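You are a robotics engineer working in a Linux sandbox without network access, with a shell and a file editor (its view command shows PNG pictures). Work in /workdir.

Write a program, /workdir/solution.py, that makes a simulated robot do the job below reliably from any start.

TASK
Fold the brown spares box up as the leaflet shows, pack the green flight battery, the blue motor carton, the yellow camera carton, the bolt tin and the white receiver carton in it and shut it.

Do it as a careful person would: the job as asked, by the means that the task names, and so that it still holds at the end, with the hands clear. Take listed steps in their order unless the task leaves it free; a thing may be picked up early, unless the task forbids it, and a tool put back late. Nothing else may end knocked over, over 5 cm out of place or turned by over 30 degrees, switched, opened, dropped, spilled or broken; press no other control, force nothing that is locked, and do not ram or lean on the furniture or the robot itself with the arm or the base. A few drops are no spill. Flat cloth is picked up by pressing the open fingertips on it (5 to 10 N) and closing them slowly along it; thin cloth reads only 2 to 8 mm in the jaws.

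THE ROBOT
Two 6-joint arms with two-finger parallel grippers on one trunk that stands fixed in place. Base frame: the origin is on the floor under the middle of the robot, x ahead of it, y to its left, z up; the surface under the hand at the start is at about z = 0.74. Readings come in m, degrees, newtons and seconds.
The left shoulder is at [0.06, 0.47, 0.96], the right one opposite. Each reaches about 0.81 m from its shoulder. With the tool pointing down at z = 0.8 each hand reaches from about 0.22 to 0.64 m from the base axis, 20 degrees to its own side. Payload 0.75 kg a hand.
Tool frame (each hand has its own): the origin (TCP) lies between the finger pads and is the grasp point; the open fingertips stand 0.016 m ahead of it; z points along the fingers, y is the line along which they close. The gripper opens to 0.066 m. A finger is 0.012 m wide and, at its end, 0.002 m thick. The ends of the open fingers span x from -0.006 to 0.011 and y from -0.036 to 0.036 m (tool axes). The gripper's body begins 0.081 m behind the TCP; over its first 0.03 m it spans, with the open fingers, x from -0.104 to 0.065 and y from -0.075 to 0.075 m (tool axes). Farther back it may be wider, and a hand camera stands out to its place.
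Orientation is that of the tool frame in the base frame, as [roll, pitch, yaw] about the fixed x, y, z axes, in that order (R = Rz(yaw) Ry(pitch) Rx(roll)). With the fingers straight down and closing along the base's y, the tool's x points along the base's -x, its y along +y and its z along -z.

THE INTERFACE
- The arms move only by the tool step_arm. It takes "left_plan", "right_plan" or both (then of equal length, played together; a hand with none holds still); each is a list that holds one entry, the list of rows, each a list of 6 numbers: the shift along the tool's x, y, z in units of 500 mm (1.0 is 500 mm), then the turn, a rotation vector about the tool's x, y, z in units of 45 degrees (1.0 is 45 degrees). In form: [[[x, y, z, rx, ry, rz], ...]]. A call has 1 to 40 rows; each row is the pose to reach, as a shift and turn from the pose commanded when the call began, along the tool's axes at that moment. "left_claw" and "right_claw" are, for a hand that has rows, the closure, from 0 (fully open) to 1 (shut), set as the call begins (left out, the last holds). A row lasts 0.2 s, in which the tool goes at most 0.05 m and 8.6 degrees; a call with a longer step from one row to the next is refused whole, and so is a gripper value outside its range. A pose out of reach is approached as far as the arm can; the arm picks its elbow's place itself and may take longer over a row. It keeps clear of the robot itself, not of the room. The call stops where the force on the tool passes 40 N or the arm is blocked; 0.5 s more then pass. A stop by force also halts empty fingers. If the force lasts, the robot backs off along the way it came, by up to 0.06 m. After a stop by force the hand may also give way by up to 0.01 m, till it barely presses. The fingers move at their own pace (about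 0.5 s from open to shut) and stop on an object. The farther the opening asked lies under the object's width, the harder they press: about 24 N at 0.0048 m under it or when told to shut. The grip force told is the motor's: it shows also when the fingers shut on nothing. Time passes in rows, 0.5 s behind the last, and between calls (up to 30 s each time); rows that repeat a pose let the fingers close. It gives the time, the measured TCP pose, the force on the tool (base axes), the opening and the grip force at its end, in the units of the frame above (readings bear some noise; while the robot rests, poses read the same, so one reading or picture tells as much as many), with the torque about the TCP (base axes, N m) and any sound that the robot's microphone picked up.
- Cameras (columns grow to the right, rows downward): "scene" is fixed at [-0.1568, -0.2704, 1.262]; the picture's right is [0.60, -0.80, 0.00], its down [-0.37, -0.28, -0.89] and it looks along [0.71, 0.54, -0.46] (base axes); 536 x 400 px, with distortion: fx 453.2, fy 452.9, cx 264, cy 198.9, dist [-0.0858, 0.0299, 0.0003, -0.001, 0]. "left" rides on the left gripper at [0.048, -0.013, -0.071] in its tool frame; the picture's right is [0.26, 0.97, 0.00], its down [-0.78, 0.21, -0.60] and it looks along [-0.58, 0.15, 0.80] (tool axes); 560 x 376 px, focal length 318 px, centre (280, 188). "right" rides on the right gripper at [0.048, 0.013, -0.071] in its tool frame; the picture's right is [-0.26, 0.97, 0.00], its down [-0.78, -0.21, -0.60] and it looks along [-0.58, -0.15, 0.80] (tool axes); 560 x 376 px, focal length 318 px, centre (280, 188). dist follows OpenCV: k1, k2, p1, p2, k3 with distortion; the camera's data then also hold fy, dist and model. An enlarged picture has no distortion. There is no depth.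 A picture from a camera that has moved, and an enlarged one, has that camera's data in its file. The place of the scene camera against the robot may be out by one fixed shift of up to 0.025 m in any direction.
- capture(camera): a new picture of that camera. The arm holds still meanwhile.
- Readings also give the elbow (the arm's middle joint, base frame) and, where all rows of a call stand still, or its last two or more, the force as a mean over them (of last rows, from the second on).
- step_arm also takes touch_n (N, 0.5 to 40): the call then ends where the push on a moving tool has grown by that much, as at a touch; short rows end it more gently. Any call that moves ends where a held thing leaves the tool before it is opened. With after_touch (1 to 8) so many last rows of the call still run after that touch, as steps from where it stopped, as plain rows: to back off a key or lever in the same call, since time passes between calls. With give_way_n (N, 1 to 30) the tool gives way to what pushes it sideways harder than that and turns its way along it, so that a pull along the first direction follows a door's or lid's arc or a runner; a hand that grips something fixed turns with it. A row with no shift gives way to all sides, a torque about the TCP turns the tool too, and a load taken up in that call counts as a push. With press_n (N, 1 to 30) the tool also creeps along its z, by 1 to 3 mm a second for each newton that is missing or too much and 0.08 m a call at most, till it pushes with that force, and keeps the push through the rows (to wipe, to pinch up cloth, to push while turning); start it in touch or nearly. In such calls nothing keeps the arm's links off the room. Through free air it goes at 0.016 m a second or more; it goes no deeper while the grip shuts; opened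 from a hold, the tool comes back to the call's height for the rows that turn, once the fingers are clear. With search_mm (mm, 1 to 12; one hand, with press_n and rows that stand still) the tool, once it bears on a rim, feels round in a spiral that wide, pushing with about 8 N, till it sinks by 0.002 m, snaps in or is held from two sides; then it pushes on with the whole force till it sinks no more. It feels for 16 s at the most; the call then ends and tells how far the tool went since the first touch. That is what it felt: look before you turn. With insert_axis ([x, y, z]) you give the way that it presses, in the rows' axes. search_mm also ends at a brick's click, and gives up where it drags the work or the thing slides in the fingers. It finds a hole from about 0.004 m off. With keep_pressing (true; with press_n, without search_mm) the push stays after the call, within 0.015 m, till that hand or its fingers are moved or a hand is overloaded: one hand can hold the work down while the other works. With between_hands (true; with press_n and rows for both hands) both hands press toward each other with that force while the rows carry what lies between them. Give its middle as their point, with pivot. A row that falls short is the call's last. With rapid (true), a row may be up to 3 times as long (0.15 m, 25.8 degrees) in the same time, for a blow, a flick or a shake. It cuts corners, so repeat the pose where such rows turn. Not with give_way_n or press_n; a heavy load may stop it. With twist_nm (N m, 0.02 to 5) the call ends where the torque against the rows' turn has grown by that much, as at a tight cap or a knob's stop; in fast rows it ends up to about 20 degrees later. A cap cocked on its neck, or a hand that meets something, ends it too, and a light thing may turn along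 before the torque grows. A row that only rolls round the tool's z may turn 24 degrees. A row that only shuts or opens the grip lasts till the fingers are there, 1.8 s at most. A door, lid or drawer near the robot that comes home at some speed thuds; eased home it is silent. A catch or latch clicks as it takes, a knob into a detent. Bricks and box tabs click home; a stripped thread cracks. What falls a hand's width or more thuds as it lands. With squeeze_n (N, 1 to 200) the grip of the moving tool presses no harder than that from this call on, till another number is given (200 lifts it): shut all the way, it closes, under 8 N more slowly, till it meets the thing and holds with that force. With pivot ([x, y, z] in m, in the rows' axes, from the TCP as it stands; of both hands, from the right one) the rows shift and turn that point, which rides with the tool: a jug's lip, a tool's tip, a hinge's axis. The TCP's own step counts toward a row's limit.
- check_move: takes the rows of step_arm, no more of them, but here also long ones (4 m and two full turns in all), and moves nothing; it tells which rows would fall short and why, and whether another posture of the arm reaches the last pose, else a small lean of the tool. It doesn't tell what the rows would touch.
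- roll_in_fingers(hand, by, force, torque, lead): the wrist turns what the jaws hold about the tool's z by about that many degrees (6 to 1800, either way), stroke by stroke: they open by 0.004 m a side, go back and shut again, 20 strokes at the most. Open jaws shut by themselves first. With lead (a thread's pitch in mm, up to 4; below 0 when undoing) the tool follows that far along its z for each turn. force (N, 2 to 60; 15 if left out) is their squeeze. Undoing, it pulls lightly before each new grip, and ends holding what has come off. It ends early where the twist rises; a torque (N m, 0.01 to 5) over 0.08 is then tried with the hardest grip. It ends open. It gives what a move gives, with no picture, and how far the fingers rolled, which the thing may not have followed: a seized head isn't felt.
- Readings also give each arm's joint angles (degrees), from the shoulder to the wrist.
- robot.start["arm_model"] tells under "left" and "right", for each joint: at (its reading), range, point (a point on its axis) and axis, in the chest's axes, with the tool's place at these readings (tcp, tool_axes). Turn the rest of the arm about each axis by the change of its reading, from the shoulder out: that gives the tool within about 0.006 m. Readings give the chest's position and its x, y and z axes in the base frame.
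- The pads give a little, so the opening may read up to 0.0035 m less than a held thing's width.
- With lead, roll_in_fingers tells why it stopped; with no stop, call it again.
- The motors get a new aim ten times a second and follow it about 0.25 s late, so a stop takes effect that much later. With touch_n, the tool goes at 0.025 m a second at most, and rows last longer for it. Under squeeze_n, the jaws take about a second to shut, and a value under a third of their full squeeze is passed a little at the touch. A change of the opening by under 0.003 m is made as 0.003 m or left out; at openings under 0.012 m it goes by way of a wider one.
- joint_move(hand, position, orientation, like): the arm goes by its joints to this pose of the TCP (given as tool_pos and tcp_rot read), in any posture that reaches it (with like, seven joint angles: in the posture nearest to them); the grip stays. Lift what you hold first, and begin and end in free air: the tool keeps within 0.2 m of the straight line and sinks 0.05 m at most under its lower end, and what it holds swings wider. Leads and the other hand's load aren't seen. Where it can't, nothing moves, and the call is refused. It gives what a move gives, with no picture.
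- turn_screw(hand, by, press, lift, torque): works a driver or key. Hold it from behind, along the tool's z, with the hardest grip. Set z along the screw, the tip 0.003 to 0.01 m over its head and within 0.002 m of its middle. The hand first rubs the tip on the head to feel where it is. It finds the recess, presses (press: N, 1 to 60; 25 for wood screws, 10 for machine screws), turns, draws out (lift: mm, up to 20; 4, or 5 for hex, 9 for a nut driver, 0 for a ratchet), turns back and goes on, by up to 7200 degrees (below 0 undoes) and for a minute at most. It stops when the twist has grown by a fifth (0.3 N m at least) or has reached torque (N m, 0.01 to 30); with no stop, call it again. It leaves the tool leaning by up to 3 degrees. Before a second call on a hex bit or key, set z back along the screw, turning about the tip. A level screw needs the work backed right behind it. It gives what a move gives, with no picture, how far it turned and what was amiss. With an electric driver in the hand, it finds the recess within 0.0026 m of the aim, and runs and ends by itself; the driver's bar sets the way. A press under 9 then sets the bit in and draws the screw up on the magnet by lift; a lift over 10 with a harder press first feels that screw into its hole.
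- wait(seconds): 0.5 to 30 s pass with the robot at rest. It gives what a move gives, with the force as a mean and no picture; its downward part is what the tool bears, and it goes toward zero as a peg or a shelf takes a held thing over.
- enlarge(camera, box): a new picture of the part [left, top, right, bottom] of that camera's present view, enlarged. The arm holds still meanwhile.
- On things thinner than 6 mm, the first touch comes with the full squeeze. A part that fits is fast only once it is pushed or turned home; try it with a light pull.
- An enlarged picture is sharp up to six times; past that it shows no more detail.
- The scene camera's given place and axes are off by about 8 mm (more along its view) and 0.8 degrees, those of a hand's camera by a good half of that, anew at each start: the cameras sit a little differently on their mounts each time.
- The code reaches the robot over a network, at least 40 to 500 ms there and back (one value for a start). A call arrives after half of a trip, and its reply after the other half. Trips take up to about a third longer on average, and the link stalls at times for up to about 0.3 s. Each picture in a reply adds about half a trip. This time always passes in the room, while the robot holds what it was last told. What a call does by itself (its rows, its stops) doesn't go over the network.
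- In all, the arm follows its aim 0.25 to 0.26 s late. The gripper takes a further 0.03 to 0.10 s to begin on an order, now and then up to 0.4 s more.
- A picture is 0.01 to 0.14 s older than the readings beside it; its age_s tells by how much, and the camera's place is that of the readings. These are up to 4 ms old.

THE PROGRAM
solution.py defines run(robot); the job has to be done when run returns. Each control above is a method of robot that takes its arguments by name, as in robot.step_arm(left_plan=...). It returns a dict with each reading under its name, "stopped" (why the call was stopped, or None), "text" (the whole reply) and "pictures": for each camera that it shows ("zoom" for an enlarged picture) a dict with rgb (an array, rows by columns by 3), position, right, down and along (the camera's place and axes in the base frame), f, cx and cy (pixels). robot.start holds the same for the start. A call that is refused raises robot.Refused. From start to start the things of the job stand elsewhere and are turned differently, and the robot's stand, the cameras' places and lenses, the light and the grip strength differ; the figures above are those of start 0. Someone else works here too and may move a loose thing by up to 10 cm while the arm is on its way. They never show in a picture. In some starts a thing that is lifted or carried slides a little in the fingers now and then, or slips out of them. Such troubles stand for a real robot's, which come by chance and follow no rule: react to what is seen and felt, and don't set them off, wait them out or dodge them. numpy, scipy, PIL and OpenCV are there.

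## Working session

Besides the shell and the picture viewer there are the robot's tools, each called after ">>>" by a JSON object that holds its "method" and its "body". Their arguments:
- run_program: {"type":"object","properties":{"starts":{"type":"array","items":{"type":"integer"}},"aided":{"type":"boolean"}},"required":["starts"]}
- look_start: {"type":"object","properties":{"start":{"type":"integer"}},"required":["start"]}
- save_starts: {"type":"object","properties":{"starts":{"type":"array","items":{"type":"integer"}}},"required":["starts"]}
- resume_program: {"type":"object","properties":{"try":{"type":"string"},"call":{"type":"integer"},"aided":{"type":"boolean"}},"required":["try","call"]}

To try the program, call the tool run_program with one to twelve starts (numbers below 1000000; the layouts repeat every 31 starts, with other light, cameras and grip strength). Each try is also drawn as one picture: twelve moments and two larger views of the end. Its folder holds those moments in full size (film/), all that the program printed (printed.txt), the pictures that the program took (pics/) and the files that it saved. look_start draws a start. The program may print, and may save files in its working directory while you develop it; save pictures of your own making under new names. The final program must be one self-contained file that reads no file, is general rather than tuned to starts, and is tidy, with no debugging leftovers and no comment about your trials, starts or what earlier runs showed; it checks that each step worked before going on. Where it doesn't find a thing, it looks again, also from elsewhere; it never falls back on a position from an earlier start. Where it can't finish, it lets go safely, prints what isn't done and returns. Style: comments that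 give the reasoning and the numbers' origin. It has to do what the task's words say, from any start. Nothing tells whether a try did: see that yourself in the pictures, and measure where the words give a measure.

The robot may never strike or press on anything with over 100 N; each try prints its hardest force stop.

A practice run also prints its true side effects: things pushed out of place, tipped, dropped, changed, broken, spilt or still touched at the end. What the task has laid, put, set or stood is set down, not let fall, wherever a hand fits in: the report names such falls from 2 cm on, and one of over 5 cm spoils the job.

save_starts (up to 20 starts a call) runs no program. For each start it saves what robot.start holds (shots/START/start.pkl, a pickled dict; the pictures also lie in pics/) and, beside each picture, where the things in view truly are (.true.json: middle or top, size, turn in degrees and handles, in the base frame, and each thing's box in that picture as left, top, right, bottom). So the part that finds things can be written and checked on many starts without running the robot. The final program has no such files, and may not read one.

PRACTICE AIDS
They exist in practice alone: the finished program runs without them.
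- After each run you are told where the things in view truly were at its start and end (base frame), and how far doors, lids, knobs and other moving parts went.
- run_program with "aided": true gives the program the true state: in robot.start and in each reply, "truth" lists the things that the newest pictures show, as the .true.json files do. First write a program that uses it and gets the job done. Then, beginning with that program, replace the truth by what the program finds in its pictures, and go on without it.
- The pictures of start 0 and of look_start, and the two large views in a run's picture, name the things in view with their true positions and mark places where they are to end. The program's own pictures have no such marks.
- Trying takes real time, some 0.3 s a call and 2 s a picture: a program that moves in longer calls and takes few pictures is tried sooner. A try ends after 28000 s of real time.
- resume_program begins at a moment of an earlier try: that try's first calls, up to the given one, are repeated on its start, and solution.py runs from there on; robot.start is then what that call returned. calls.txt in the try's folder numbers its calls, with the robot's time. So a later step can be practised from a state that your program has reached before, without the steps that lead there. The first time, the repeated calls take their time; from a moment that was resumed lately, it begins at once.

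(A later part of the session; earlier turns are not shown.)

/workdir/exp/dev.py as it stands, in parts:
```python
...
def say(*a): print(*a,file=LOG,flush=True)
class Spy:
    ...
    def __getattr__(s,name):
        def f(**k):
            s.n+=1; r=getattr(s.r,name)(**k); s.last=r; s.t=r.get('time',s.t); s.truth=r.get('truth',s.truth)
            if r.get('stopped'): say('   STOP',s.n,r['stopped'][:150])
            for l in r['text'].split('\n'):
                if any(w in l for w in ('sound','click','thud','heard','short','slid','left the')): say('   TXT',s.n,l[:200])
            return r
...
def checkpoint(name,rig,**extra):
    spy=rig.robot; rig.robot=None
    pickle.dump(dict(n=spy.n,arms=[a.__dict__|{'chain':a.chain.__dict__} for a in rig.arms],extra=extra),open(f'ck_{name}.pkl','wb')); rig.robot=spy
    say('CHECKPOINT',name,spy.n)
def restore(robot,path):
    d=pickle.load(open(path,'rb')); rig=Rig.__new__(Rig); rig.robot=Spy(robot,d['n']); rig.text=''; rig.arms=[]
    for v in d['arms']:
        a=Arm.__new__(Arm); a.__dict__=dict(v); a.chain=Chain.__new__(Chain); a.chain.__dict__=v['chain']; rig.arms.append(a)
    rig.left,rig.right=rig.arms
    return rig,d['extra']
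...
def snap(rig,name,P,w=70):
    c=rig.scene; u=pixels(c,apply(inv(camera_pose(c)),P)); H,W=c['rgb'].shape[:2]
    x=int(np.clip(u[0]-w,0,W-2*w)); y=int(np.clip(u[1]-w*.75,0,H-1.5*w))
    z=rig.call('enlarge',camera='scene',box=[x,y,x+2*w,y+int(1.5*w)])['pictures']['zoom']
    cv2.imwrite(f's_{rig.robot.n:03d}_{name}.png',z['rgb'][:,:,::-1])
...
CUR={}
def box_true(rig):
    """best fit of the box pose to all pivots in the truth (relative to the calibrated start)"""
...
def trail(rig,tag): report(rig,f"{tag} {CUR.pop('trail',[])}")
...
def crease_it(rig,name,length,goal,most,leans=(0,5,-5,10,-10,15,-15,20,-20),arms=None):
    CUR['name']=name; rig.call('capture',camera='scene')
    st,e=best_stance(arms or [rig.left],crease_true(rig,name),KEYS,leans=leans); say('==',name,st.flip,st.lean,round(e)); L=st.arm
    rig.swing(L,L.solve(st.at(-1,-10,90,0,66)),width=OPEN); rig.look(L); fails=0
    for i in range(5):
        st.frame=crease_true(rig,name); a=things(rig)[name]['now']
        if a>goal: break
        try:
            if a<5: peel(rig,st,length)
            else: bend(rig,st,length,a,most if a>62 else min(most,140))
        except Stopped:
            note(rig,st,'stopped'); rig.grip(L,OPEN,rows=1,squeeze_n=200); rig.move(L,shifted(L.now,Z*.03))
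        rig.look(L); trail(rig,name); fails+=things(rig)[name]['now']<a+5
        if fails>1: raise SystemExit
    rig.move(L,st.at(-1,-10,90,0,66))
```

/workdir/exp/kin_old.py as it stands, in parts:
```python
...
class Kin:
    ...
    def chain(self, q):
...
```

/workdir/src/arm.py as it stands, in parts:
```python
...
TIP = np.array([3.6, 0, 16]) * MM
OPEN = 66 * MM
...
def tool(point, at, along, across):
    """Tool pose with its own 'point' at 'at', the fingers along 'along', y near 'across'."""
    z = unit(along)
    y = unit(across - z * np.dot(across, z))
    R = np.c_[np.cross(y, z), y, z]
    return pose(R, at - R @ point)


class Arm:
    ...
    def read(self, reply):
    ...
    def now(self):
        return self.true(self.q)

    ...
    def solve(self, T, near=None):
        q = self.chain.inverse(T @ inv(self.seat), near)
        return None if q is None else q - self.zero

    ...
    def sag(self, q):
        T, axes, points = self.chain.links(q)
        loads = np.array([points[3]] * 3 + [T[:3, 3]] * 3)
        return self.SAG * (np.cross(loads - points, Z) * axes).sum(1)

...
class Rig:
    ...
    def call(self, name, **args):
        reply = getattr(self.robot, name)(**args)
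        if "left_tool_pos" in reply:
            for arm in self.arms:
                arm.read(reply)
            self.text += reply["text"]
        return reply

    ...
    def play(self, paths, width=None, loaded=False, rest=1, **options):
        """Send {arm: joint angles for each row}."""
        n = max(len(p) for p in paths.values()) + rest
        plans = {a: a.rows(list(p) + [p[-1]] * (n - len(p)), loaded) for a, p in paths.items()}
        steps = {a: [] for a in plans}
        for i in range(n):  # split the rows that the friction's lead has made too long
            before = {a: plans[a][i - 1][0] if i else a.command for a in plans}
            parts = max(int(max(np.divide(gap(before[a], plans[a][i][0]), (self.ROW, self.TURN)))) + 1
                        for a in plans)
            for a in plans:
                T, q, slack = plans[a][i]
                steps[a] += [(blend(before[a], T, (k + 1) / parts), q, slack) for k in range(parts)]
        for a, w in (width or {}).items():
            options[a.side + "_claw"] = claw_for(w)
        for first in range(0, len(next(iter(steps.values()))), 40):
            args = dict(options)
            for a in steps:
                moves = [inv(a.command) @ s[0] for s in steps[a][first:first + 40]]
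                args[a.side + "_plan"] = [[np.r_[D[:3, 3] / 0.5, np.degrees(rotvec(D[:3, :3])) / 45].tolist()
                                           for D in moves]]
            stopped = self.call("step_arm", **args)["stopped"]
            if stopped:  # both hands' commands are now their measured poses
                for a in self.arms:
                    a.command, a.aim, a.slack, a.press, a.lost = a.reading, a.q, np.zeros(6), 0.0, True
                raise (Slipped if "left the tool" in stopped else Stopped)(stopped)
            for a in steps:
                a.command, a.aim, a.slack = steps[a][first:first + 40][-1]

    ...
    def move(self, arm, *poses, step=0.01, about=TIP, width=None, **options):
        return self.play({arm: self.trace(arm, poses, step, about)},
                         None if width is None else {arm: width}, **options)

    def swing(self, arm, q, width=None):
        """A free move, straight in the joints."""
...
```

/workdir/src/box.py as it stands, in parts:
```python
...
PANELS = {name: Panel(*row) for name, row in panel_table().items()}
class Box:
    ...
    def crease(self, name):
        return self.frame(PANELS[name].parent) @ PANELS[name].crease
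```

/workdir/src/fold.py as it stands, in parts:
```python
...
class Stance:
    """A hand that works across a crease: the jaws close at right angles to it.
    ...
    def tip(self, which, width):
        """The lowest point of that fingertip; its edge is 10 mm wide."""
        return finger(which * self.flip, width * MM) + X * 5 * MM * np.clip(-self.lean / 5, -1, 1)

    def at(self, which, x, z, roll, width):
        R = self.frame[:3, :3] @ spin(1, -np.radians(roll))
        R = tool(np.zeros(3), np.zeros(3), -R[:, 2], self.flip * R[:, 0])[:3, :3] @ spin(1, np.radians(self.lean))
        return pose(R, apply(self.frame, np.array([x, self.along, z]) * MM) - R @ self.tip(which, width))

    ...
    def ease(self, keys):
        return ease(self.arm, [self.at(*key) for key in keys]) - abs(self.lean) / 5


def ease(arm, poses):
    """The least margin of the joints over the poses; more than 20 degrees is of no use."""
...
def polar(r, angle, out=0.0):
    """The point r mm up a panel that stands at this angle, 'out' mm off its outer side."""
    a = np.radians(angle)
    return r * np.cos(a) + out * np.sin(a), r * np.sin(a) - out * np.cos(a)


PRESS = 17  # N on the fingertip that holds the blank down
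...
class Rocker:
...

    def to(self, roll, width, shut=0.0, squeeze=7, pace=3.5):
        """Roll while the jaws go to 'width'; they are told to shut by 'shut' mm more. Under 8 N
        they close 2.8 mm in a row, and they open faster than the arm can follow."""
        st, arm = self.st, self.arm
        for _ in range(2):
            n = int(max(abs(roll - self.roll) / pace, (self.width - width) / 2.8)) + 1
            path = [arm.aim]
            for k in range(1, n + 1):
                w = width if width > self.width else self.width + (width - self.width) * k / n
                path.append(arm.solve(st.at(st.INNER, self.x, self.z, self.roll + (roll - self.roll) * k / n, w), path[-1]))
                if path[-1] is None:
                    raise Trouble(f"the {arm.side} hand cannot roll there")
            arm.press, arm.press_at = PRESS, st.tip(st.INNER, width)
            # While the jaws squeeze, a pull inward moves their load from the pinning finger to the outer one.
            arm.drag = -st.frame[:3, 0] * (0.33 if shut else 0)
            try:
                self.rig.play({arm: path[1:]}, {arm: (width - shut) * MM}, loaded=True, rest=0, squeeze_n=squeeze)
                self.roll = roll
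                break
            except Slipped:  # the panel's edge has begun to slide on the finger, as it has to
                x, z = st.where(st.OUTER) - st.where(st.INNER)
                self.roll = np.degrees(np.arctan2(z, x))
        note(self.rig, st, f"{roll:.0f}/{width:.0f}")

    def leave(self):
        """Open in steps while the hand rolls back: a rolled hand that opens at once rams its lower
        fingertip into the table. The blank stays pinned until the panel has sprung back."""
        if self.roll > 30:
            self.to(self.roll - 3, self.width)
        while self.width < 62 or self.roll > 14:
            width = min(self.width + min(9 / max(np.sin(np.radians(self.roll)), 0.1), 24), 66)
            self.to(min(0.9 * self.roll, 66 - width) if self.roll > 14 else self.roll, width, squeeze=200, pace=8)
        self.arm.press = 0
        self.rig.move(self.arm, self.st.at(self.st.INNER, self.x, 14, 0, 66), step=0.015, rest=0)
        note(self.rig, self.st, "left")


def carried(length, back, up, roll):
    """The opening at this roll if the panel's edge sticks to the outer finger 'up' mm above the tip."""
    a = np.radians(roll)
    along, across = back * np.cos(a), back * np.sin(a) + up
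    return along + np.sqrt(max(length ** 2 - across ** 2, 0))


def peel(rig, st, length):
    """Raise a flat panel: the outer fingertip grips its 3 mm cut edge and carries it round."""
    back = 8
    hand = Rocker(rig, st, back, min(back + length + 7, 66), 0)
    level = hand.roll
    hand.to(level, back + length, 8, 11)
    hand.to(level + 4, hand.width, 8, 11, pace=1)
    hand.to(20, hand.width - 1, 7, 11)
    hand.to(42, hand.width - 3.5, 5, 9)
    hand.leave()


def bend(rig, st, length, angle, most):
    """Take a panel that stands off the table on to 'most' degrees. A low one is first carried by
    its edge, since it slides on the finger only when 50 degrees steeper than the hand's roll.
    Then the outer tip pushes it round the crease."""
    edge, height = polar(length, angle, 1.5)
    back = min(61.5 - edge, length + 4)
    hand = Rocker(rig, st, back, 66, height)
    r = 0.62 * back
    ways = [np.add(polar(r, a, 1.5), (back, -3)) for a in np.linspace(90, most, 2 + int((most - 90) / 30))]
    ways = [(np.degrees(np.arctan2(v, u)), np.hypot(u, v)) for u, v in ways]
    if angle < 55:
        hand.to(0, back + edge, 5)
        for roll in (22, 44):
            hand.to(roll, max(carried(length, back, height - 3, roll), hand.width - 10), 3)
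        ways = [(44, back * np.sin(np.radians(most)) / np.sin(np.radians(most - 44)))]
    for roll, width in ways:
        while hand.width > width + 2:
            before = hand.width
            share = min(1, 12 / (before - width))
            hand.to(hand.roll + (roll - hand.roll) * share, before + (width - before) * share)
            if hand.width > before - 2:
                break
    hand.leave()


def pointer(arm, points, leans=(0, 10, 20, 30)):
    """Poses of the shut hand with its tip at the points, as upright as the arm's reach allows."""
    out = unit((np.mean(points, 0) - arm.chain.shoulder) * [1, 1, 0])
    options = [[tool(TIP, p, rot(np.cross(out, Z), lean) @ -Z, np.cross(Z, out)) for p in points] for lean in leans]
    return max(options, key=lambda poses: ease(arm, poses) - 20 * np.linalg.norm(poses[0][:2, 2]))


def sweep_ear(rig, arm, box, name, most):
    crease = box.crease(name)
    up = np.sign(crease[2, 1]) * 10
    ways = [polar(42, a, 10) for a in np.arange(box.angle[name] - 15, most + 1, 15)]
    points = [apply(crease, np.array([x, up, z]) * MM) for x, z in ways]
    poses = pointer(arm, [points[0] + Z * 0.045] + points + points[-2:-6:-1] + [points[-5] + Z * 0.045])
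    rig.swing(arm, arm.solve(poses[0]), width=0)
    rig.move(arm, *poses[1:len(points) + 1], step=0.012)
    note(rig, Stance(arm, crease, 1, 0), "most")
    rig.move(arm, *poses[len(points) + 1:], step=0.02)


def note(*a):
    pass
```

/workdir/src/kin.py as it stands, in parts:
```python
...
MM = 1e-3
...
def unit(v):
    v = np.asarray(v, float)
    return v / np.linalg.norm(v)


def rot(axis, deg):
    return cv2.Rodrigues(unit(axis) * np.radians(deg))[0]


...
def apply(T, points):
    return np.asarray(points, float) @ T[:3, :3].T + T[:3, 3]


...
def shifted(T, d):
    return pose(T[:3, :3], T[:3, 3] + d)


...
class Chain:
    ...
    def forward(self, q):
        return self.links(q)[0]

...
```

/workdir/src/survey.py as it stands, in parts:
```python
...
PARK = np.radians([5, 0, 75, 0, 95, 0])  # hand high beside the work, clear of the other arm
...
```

>>> {"method": "resume_program", "body": {"try": "026_start6", "call": 33, "aided": true}}

```text
start 6: the program ran to its end; ended at 308 s after 149 calls; force stops 3, the hardest at 45 N; side effects: none; picture: runs/038_start6/film.png
truly, at the start (base frame, m): brown spares box middle [0.454, 0.377, 0.741], turned 167.0 degrees; green flight battery middle [0.484, -0.095, 0.76], turned -89.0 degrees; brown spares box inside top [0.454, 0.375, 0.743], turned 167.0 degrees; blue motor carton middle [0.354, -0.08, 0.759], turned -88.0 degrees; yellow camera carton middle [0.419, -0.132, 0.759], turned -97.0 degrees; bolt tin middle [0.544, -0.144, 0.756], turned -92.0 degrees; white receiver carton middle [0.59, -0.081, 0.756], turned -98.0 degrees; picking board middle [0.469, -0.107, 0.743], turned -92.0 degrees; brown spares box back wall middle [0.428, 0.263, 0.741], turned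 to -0.0 degrees (shut 90.0, open 0.0); video goggles middle [0.414, -0.29, 0.766], turned -90.0 degrees; brown spares box lid flap middle [0.378, 0.049, 0.741], turned to 0.0 degrees (shut 90.0, open 0.0); brown spares box lid middle [0.402, 0.154, 0.741], turned to 0.0 degrees (shut 90.0, open 0.0); brown spares box right back ear middle [0.309, 0.291, 0.741], turned to 0.0 degrees (shut 90.0, open 0.0); brown spares box left back ear middle [0.547, 0.236, 0.741], turned to 0.0 degrees (shut 90.0, open 0.0); brown spares box right lid wing middle [0.293, 0.176, 0.741], turned to 0.0 degrees (shut 90.0, open 0.0); brown spares box left lid wing middle [0.511, 0.125, 0.741], turned to 0.0 degrees (shut 90.0, open 0.0)
truly, at the end (base frame, m): brown spares box middle [0.478, 0.316, 0.742], turned 160.0 degrees; green flight battery middle [0.481, -0.102, 0.76], turned -86.0 degrees; brown spares box inside top [0.477, 0.314, 0.743], turned 160.0 degrees; blue motor carton middle [0.351, -0.091, 0.759], turned -86.0 degrees; yellow camera carton middle [0.417, -0.141, 0.759], turned -95.0 degrees; bolt tin middle [0.543, -0.147, 0.756], turned -89.0 degrees; white receiver carton middle [0.587, -0.083, 0.756], turned -95.0 degrees; brown spares box right front ear middle [0.422, 0.462, 0.766], turned to -6.3 degrees (shut 90.0, open 0.0); brown spares box right side middle [0.384, 0.351, 0.767], turned to 83.0 degrees (shut 90.0, open 0.0); purple antenna middle [0.539, -0.32, 0.773], turned -90.0 degrees; black tray middle [0.439, -0.518, 0.757], turned -90.0 degrees; brown spares box front wall middle [0.519, 0.426, 0.742], turned to 0.2 degrees (shut 90.0, open 0.0); brown spares box wall top middle [0.529, 0.453, 0.742], turned to -0.1 degrees (shut 90.0, open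 0.0); brown spares box left front ear middle [0.613, 0.391, 0.767], turned to -2.2 degrees (shut 90.0, open 0.0); video goggles middle [0.414, -0.29, 0.766], turned -90.0 degrees; brown spares box inner wall middle [0.538, 0.48, 0.742], turned to -0.1 degrees (shut 90.0, open 0.0)
truly, parts that move: brown spares box back wall turns from 90 (shut) to 0 (open) degrees: -0 at the start, -0.2 to 0.2 on the way, -0.2 at the end; brown spares box lid flap turns from 90 (shut) to 0 (open) degrees: 0 at the start, 0 to 0 on the way, 0 at the end; brown spares box lid turns from 90 (shut) to 0 (open) degrees: 0 at the start, 0 to 0 on the way, 0 at the end; brown spares box right back ear turns from 90 (shut) to 0 (open) degrees: 0 at the start, -25.7 to 1.3 on the way, -7.3 at the end; brown spares box left back ear turns from 90 (shut) to 0 (open) degrees: 0 at the start, -18.5 to 0.1 on the way, -3 at the end; brown spares box right lid wing turns from 90 (shut) to 0 (open) degrees: 0 at the start, 0 to 0.2 on the way, 0.2 at the end; brown spares box left lid wing turns from 90 (shut) to 0 (open) degrees: 0 at the start, 0 to 0.3 on the way, 0.3 at the end; brown spares box front wall turns from 90 (shut) to 0 (open) degrees: -0 at the start, -0.2 to 0.6 on the way, 0.2 at the end
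```

```bash
cd /workdir && W=230 ./l 1 700
```

```text
runs/038_start6
== left side 1 20 12
 STOP 47 stopped in row 7 (left hand): the held thing left the tool; the commanded pose is now the measured one
 TXT 47 stopped in row 7 (left hand): the held thing left the tool; the commanded pose is now the measured one
 STOP 48 stopped in row 1 (left hand): the held thing left the tool; the commanded pose is now the measured one
 TXT 48 stopped in row 1 (left hand): the held thing left the tool; the commanded pose is now the measured one
[53 115s] left side [0.1, 0.4, 4.4, 26.6, 17.9, 17.9, 17.9, 17.9, 17.9]: LS=18 box 447,379,1 167.0
[65 132s] left side [17.9, 18.6, 45.1, 61.1, 60.0, 54.5, 30.1, 30.1]: LS=30 box 442,380,2 168.0
 STOP 73 stopped in row 5 (left hand): the held thing left the tool; the commanded pose is now the measured one
 TXT 73 stopped in row 5 (left hand): the held thing left the tool; the commanded pose is now the measured one
 STOP 77 stopped in row 1 (left hand): the held thing left the tool; the commanded pose is now the measured one
 TXT 77 stopped in row 1 (left hand): the held thing left the tool; the commanded pose is now the measured one
[84 159s] left side [30.1, 30.6, 57.7, 86.9, 88.2, 105.1, 121.7, 134.2, 131.0, 110.3, 87.5, 73.9, 73.9, 73.9]: LS=74 box 438,381,1 168.0
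[97 178s] left side [73.9, 106.2, 123.5, 137.2, 143.3, 144.6, 101.4, 82.9, 82.9]: LBE=-3 LFE=-3 LS=83 box 436,382,1 168.0
CHECKPOINT l 98
== right side 1 15 17
[116 208s] right side [0.3, 0.4, 4.9, 27.1, 53.1, 22.0, 22.0, 22.0]: LS=83 RS=22 box 437,381,1 168.0
 STOP 124 stopped in row 1 (left hand): the force on the tool passed its limit at 40 N (the readings are from after the stop); the commanded pose is now the mea
[127 223s] right side [22.0, 22.4, 52.1, 79.7, 81.0, 47.6]: LFE=-3 LS=82 RS=41 box 454,377,2 167.0
 STOP 141 stopped in row 1 (left hand): the force on the tool passed its limit at 40 N (the readings are from after the stop); the commanded pose is now the mea
[144 246s] right side [41.4, 42.3, 71.8, 107.0, 122.8, 134.9, 134.9, 112.9, 89.9, 71.5, 71.4]: LFE=-3 LS=82 RS=71 box 457,376,1 166.0
[157 265s] right side [71.4, 93.8, 102.5, 116.0, 134.9, 142.1, 88.1, 78.4, 78.3]: LFE=-3 LS=82 RS=78 box 460,376,1 166.0
 STOP 166 stopped in row 2 (left hand): the force on the tool passed its limit at 45 N (the readings are from after the stop); the commanded pose is now the mea
[169 283s] right side [78.3, 100.3, 118.3, 134.9, 144.8, 146.2, 103.1]: LFE=-3 LS=82 RBE=-7 RFE=-7 RS=84 box 487,368,1 163.0
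CHECKPOINT r 170
[175 295s] right front ear [-6.0]: LFE=-3 LS=82 RBE=-7 RFE=-6 RS=84 box 520,321,2 155.0
[180 304s] left front ear [-2.2]: LBE=-3 LFE=-2 LS=83 RFE=-6 RS=83 box 478,316,2 160.0
CHECKPOINT e 181
```

```bash
cd /workdir && grep -E "^(5[7-9]|6[0-4]|7[0-9]|8[0-3]|12[0-4]|13[3-9]|14[01]|16[3-6]) " runs/038_start6/detail.txt | sed 's/  */ /g; s/ in=/ /; s/ out=//' | cut -c1-120
```

```text
57 120s down 0.0: a=17.9 [-9.3 -0.4][56.6 -0.1] w=65.9 g=0.1 F=[-8. 22.] mv=0
58 121s 0/62: a=18.6 [-9.3 -0.5][48. -1.] w=57.3 g=1.4 F=[14. 17.] mv=0
59 124s 22/60: a=45.1 [-10. 0.7][41.2 20.8] w=55.0 g=0.0 F=[10. 21.] mv=0
60 126s 44/56: a=61.1 [-9.6 1.2][29. 38.1] w=53.4 g=2.9 F=[ 3. 28.] mv=0
61 128s 44/41: a=60.0 [-6.9 1.7][29.6 37.9] w=51.5 g=5.7 F=[13. 21.] mv=-0
62 129s 41/51: a=54.5 [-4. 2.2][33.7 35.4] w=50.3 g=3.0 F=[-0. 13.] mv=-2
63 130s 2/64: a=30.1 [-4.1 -0.3][59.8 2.5] w=64.0 g=0.0 F=[-10. 20.] mv=-3
64 132s left: a=30.1 [-3.2 12.4][61.2 12.2] w=64.4 g=0.1 F=[-3. -5.] mv=-5
70 139s 22/58: a=57.7 [-16.2 0.7][34.7 20.4] w=54.6 g=0.1 F=[10. 20.] mv=0
71 142s 44/51: a=86.9 [-16.7 1.5][17. 33.4] w=46.4 g=0.1 F=[ 1. 27.] mv=0
72 143s 44/34: a=88.2 [-14.6 1.6][16.7 32.7] w=44.1 g=5.5 F=[ 7. 25.] mv=-0
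74 147s 44/32: a=105.1 [-14.8 0.6][ 8.7 23.5] w=32.8 g=0.0 F=[ 1. 18.] mv=-0
75 149s 44/21: a=121.7 [-15.9 0.7][-2.2 14. ] w=19.1 g=0.1 F=[-6. 29.] mv=1
76 151s 44/10: a=134.2 [-14.8 0.6][-7.3 8. ] w=10.5 g=2.6 F=[ 3. 18.] mv=1
78 153s 41/10: a=131.0 [-13.6 2. ][-6.3 8.4] w=9.7 g=0.9 F=[-2. 13.] mv=0
79 155s 37/23: a=110.3 [-13.8 1.8][ 3.9 15.2] w=22.2 g=0.1 F=[-3. 11.] mv=-0
80 156s 29/37: a=87.5 [-13.8 1.1][17.9 18.7] w=36.3 g=0.1 F=[-10. 19.] mv=-2
81 157s 11/55: a=73.9 [-13.9 0.3][40.5 11.1] w=55.4 g=0.1 F=[-14. 21.] mv=-3
82 158s 11/66: a=73.9 [-13.7 0.1][51.1 12.4] w=65.9 g=0.1 F=[-16. 21.] mv=-4
83 159s left: a=73.9 [-8.8 19. ][57.1 20.3] w=65.9 g=0.0 F=[-15. 2.] mv=-4
120 214s 0/62: a=22.4 [-14.1 0.6][47.5 0.7] w=61.6 g=6.1 F=[15. 22.] mv=-1
121 216s 22/60: a=52.1 [-14.2 1.1][38.6 22.4] w=56.9 g=0.0 F=[14. 20.] mv=-2
122 218s 44/55: a=79.7 [-15. 1.6][21.6 36.1] w=50.3 g=0.0 F=[12. 20.] mv=-2
123 220s 44/38: a=81.0 [-14.2 1.6][20.7 36.2] w=49.1 g=5.9 F=[18. 34.] mv=-2
124 220s stopped: a=47.6 [-1.8 4.8][33.4 39.6] w=49.5 g=0.0 F=[11. 4.] mv=-13
133 233s 22/55: a=71.8 [-19.9 1. ][26.8 19.6] w=50.3 g=0.1 F=[13. 20.] mv=0
134 235s 44/41: a=107.0 [-20.2 1.5][ 5.4 25.5] w=35.1 g=0.0 F=[14. 21.] mv=0
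135 237s 44/23: a=122.8 [-19.2 1.3][-4. 15.9] w=21.1 g=0.1 F=[ 9. 25.] mv=0
136 238s 44/14: a=134.9 [-17.9 1.5][-8.6 10.5] w=12.9 g=2.0 F=[13. 25.] mv=0
137 239s 41/13: a=134.9 [-17.9 1.6][-8.3 10.2] w=12.9 g=2.0 F=[-8. 19.] mv=0
138 240s 37/27: a=112.9 [-17.9 1.4][ 1.6 16.4] w=24.6 g=0.1 F=[-9. 17.] mv=0
139 241s 26/40: a=89.9 [-17.2 1.2][16. 18.3] w=37.4 g=0.1 F=[-7. 19.] mv=0
140 243s 8/58: a=71.5 [-17. 0.4][38.5 9.1] w=56.2 g=0.0 F=[-6. 18.] mv=-0
141 243s stopped: a=71.4 [-16.8 1.1][43.6 10.8] w=61.2 g=0.0 F=[2. 5.] mv=-1
163 276s 34/34: a=134.9 [-47.5 1.2][-18.9 20.7] w=34.7 g=0.1 F=[14. 25.] mv=-0
164 278s 23/23: a=144.8 [-49. 1.8][-19.7 14.8] w=32.0 g=6.4 F=[-6. 23.] mv=-0
165 279s 23/23: a=146.2 [-48.3 1.3][-19.7 13.8] w=31.2 g=6.5 F=[16. 29.] mv=-0
166 280s stopped: a=103.1 [-30.7 5.3][ 1.9 19.3] w=35.5 g=0.0 F=[10. 4.] mv=-16
```

```bash
cd /workdir && python3 - <<'E'
s=open('src/arm.py').read()
s=s.replace("a.command, a.aim, a.slack, a.press, a.lost = a.reading, a.q, np.zeros(6), 0.0, True","a.command, a.aim = a.chain.forward(a.q + a.sag(a.q)), a.q\n                    a.slack, a.press, a.lost = np.zeros(6), 0.0, True")
open('src/arm.py','w').write(s)
s=open('src/fold.py').read()
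s=s.replace("def to(self, roll, width, shut=0.0, squeeze=7, pace=3.5):","def to(self, roll, width, shut=0.0, squeeze=7, pace=3.5, press=PRESS):").replace("arm.press, arm.press_at = PRESS, st.tip","arm.press, arm.press_at = press, st.tip")
i=s.index('    def leave(self'); j=s.index('def carried')
s=s[:i]+'''    def leave(self, clear):
        """Open to 'clear' in steps while the hand rolls back: a rolled hand that opens at once rams
        its lower fingertip into the table. The blank stays pinned until the panel has sprung back."""
        clear = min(clear, 62)
        self.to(self.roll - 4, self.width, press=10)
        while self.width < clear or self.roll > 20:
            width = min(self.width + min(9 / max(np.sin(np.radians(self.roll)), 0.1), 20), 66)
            self.to(min(0.9 * self.roll, max(clear - width, 0) + 8), width, squeeze=200, pace=8, press=9)
        self.arm.press = 0
        self.rig.move(self.arm, self.st.at(self.st.INNER, self.x, 14, 0, 66), step=0.015, rest=0)
        note(self.rig, self.st, "left")


def sprung(angle):
    """Where a crease comes to rest after it was bent this far."""
    return 0.6 * (angle - 13)


'''+s[j:]
s=s.replace("hand.to(42, hand.width - 3.5, 5, 9)\n    hand.leave()","hand.to(42, hand.width - 3.5, 5, 9)\n    hand.leave(back + length)")
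i=s.index('    r = 0.62 * back'); j=s.index('def pointer')
s=s[:i]+'''    r = 0.62 * back
    ways = [np.add(polar(r, a, 1.5), (back, -3)) for a in np.linspace(90, most, 2 + int((most - 90) / 30))]
    ways = [(np.degrees(np.arctan2(v, u)), np.hypot(u, v)) for u, v in ways]
    if angle < 55:
        hand.to(0, back + edge, 5)
        for roll in (22, 44):
            hand.to(roll, max(carried(length, back, height - 3, roll), hand.width - 10), 3)
        steeper = np.degrees(np.arcsin(min((0.7 * back + height - 3) / length, 1)))
        if steeper < 46:
            ways, most = [], 44 + steeper
        else:
            ways = [(44, back * np.sin(np.radians(most - 5)) / np.sin(np.radians(most - 49)))]
    for roll, width in ways:
        while hand.width > width + 2:
            before = hand.width
            share = min(1, 12 / (before - width))
            hand.to(hand.roll + (roll - hand.roll) * share, before + (width - before) * share)
            if hand.width > before - 0.4 * share * (before - width):
                break
    hand.leave(back + max(polar(length, sprung(most) - 8)[0], 0) + 3)


def pin(rig, arm, point):
    """Hold the blank down at this point with both open fingertips."""
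    out = unit((point - arm.chain.shoulder) * [1, 1, 0])
    options = [[tool(TIP + X * 5 * MM, point + Z * z, rot(np.cross(out, Z), lean) @ -Z, np.cross(Z, out)) for z in (0.08, 0.01, 0)]
               for lean in (10, 20, 30, 40, 50)]
    above, near, down = max(options, key=lambda poses: ease(arm, poses) - 10 * np.linalg.norm(poses[0][:2, 2]))
    rig.swing(arm, arm.solve(above), width=OPEN)
    rig.move(arm, near, step=0.02)
    rig.move(arm, down, step=0.005, rest=0)
    arm.press, arm.press_at, arm.drag = 14, TIP, np.zeros(3)
    rig.play({arm: [arm.aim]}, loaded=True)


def unpin(rig, arm):
    arm.press = 0
    rig.move(arm, shifted(arm.goal, Z * 0.01), shifted(arm.goal, Z * 0.08), step=0.015, loaded=True)


def fold_ear(rig, arm, box, name, most=155):
    """One finger takes the ear round its upright crease. Once the ear points into the box it would
    push the side open, so the other finger stands outside the side, and the jaws close on the two."""
    side = PANELS[name].parent
    frame, ahead = box.crease(side), np.sign(PANELS[name].crease[1, 0] * PANELS[side].crease[0, 0])
    ways = [(42, polar(51, box.angle[side])[0] + 18)]
    for a in np.linspace(0, most, 6):
        n = np.array(polar(0, a, 1))
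        # The finger's section at the ear's top edge: 22 mm wide, 2 to 11 mm behind its inner tip.
        u, v = polar(40, a, 1.5 + max(-n @ (u, v) for u in (-11, 11) for v in (2, 11)))
        ways.append((u, -v))

    def poses(st):
        out = []
        for (u, x), z in zip([ways[0]] + ways + [ways[-2]] * 2, [75] + [27] * (len(ways) + 1) + [75]):
            st.along = ahead * (88 + u)
            out.append(st.at(st.INNER, x, z, 0, 3 - x if (u, x) == ways[-1] else 43))
        return out

    st = max((Stance(arm, frame, flip, lean) for flip in (1, -1) for lean in (0, 10, -10)),
             key=lambda st: ease(arm, poses(st)) - abs(st.lean) / 2)
    path = poses(st)
    rig.swing(arm, arm.solve(path[0]), width=43 * MM)
    rig.move(arm, *path[1:-3], step=0.012, rest=0)
    note(rig, st, "round")
    rig.move(arm, path[-3], step=0.004, width=(3 - ways[-1][1]) * MM, squeeze_n=7)
    note(rig, st, "most")
    rig.move(arm, *path[-2:], step=0.015, width=50 * MM, squeeze_n=200)


def note(*a):
    pass
'''
open('src/fold.py','w').write(s)
s=open('exp/dev.py').read()
s=s.replace("most if a>62 else min(most,140)","most if a>62 else min(most,136)").replace("'short','slid','left the'","'short','slid'").replace("r['stopped'][:150]","r['stopped'][11:70]")
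open('exp/dev.py','w').write(s)
E
cat > exp/e21.py <<'E'
from dev import *
def run(robot):
    rig,x=restore(robot,'/workdir/runs/026_start6/ck_cal.pkl'); CUR['corr']=x['corr']; rig.scene=x['scene']; L,R=rig.arms
    crease_it(rig,'left side',51.5,64,135)
    crease_it(rig,'right side',51.5,64,135); checkpoint('r',rig,**x)
    rig.swing(L,PARK); rig.call('capture',camera='scene')
    pin(rig,R,apply(box_true(rig).place,[0,.335,.002])); say('pin',R.force,R.now[:3,2])
    for name in ('right front ear','left front ear'):
        CUR['name']=name; rig.call('capture',camera='scene')
        fold_ear(rig,L,box_true(rig),name,155); rig.call('capture',camera='scene'); trail(rig,name)
    rig.swing(L,PARK); checkpoint('e',rig,**x); snap(rig,'ears',box_true(rig).place[:3,3],70)
E
./b exp/e21.py
```

```text
(no output)
```

>>> {"method": "resume_program", "body": {"try": "026_start6", "call": 33, "aided": true}}

```text
start 6: the program crashed; ended at 238 s after 98 calls; force stops 0; side effects: spares box flap is still touched; picture: runs/039_start6/film.png
truly, at the start (base frame, m): brown spares box middle [0.454, 0.377, 0.741], turned 167.0 degrees; green flight battery middle [0.484, -0.095, 0.76], turned -89.0 degrees; brown spares box inside top [0.454, 0.375, 0.743], turned 167.0 degrees; blue motor carton middle [0.354, -0.08, 0.759], turned -88.0 degrees; yellow camera carton middle [0.419, -0.132, 0.759], turned -97.0 degrees; bolt tin middle [0.544, -0.144, 0.756], turned -92.0 degrees; white receiver carton middle [0.59, -0.081, 0.756], turned -98.0 degrees; picking board middle [0.469, -0.107, 0.743], turned -92.0 degrees; brown spares box back wall middle [0.428, 0.263, 0.741], turned to -0.0 degrees (shut 90.0, open 0.0); video goggles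 middle [0.414, -0.29, 0.766], turned -90.0 degrees; brown spares box lid flap middle [0.378, 0.049, 0.741], turned to 0.0 degrees (shut 90.0, open 0.0); brown spares box lid middle [0.402, 0.154, 0.741], turned to 0.0 degrees (shut 90.0, open 0.0); brown spares box right back ear middle [0.309, 0.291, 0.741], turned to 0.0 degrees (shut 90.0, open 0.0); brown spares box left back ear middle [0.547, 0.236, 0.741], turned to 0.0 degrees (shut 90.0, open 0.0); brown spares box right lid wing middle [0.293, 0.176, 0.741], turned to 0.0 degrees (shut 90.0, open 0.0); brown spares box left lid wing middle [0.511, 0.125, 0.741], turned to 0.0 degrees (shut 90.0, open 0.0)
truly, at the end (base frame, m): brown spares box middle [0.494, 0.365, 0.742], turned 161.0 degrees; green flight battery middle [0.484, -0.095, 0.76], turned -89.0 degrees; brown spares box inside top [0.493, 0.364, 0.743], turned 161.0 degrees; blue motor carton middle [0.354, -0.08, 0.759], turned -88.0 degrees; yellow camera carton middle [0.419, -0.132, 0.759], turned -97.0 degrees; bolt tin middle [0.544, -0.144, 0.756], turned -92.0 degrees; white receiver carton middle [0.59, -0.081, 0.756], turned -98.0 degrees; brown spares box lid flap middle [0.386, 0.046, 0.741], turned to -0.1 degrees (shut 90.0, open 0.0); brown spares box right front ear middle [0.435, 0.51, 0.766], turned to 3.8 degrees (shut 90.0, open 0.0); brown spares box right side middle [0.395, 0.399, 0.766], turned to 72.5 degrees (shut 90.0, open 0.0); brown spares box lid middle [0.42, 0.148, 0.741], turned to -0.0 degrees (shut 90.0, open 0.0); brown spares box right lid wing middle [0.313, 0.181, 0.742], turned to 0.1 degrees (shut 90.0, open 0.0); brown spares box left lid wing middle [0.525, 0.109, 0.742], turned to 0.1 degrees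 (shut 90.0, open 0.0); brown spares box front wall middle [0.531, 0.477, 0.742], turned to 0.0 degrees (shut 90.0, open 0.0); brown spares box wall top middle [0.541, 0.504, 0.742], turned to 0.3 degrees (shut 90.0, open 0.0); picking board middle [0.469, -0.107, 0.743], turned -92.0 degrees
truly, parts that move: brown spares box back wall turns from 90 (shut) to 0 (open) degrees: -0 at the start, -0 to 0.2 on the way, -0 at the end; brown spares box lid flap turns from 90 (shut) to 0 (open) degrees: 0 at the start, -0.1 to 0 on the way, -0.1 at the end; brown spares box lid turns from 90 (shut) to 0 (open) degrees: 0 at the start, 0 to 0 on the way, -0 at the end; brown spares box right back ear turns from 90 (shut) to 0 (open) degrees: 0 at the start, -1 to 0.3 on the way, -1 at the end; brown spares box left back ear turns from 90 (shut) to 0 (open) degrees: 0 at the start, -1.3 to 0.1 on the way, -1.1 at the end; brown spares box right lid wing turns from 90 (shut) to 0 (open) degrees: 0 at the start, 0 to 0.1 on the way, 0.1 at the end; brown spares box left lid wing turns from 90 (shut) to 0 (open) degrees: 0 at the start, 0 to 0.1 on the way, 0.1 at the end; brown spares box front wall turns from 90 (shut) to 0 (open) degrees: -0 at the start, -0.5 to 0.3 on the way, 0 at the end
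Traceback (most recent call last):
  File "solution.py", line 987, in run
    fold_ear(rig,L,box_true(rig),name,155); rig.call('capture',camera='scene'); trail(rig,name)
    ~~~~~~~~^^^^^^^^^^^^^^^^^^^^^^^^^^^^^^
  File "solution.py", line 891, in fold_ear
    rig.swing(arm, arm.solve(path[0]), width=43 * MM)
    ~~~~~~~~~^^^^^^^^^^^^^^^^^^^^^^^^^^^^^^^^^^^^^^^^
  File "solution.py", line 334, in swing
    path = [arm.aim + (q - arm.aim) * k / n for k in range(n + 1)]
                       ~~^~~~~~~~~
TypeError: unsupported operand type(s) for -: 'NoneType' and 'float'
```

```bash
cd /workdir && W=230 ./l 1 700
```

```text
runs/039_start6
== left side 1 20 12
[51 113s] left side [0.1, 0.5, 4.9, 26.4, 45.3, 19.6, 19.6, 19.6]: LS=20 box 449,378,1 167.0
[61 126s] left side [19.6, 20.3, 49.4, 77.8, 66.9, 37.3, 37.3]: LS=37 box 445,379,1 167.0
[74 146s] left side [37.3, 43.1, 70.6, 101.9, 117.4, 133.8, 133.2, 102.2, 73.6, 73.6]: LS=74 box 445,379,2 167.0
== right side 1 15 17
[93 175s] right side [0.1, 0.4, 5.3, 26.9, 52.6, 21.8, 21.8, 21.8]: LS=74 RS=22 box 447,378,1 167.0
[104 191s] right side [21.8, 22.1, 51.6, 79.7, 55.7, 38.5, 38.5, 38.5]: LS=73 RS=38 box 459,374,1 166.0
[117 209s] right side [38.5, 44.6, 72.3, 104.2, 120.6, 134.3, 133.0, 100.7, 72.4, 72.4]: LS=73 RS=72 box 462,373,1 166.0
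CHECKPOINT r 118
pin [-2.8 -6.1 24.3] [ 0.3 0.4 -0.9]
[130 237s] right front ear [4.0, 4.0]: RFE=4 RS=72 box 494,365,2 161.0
```

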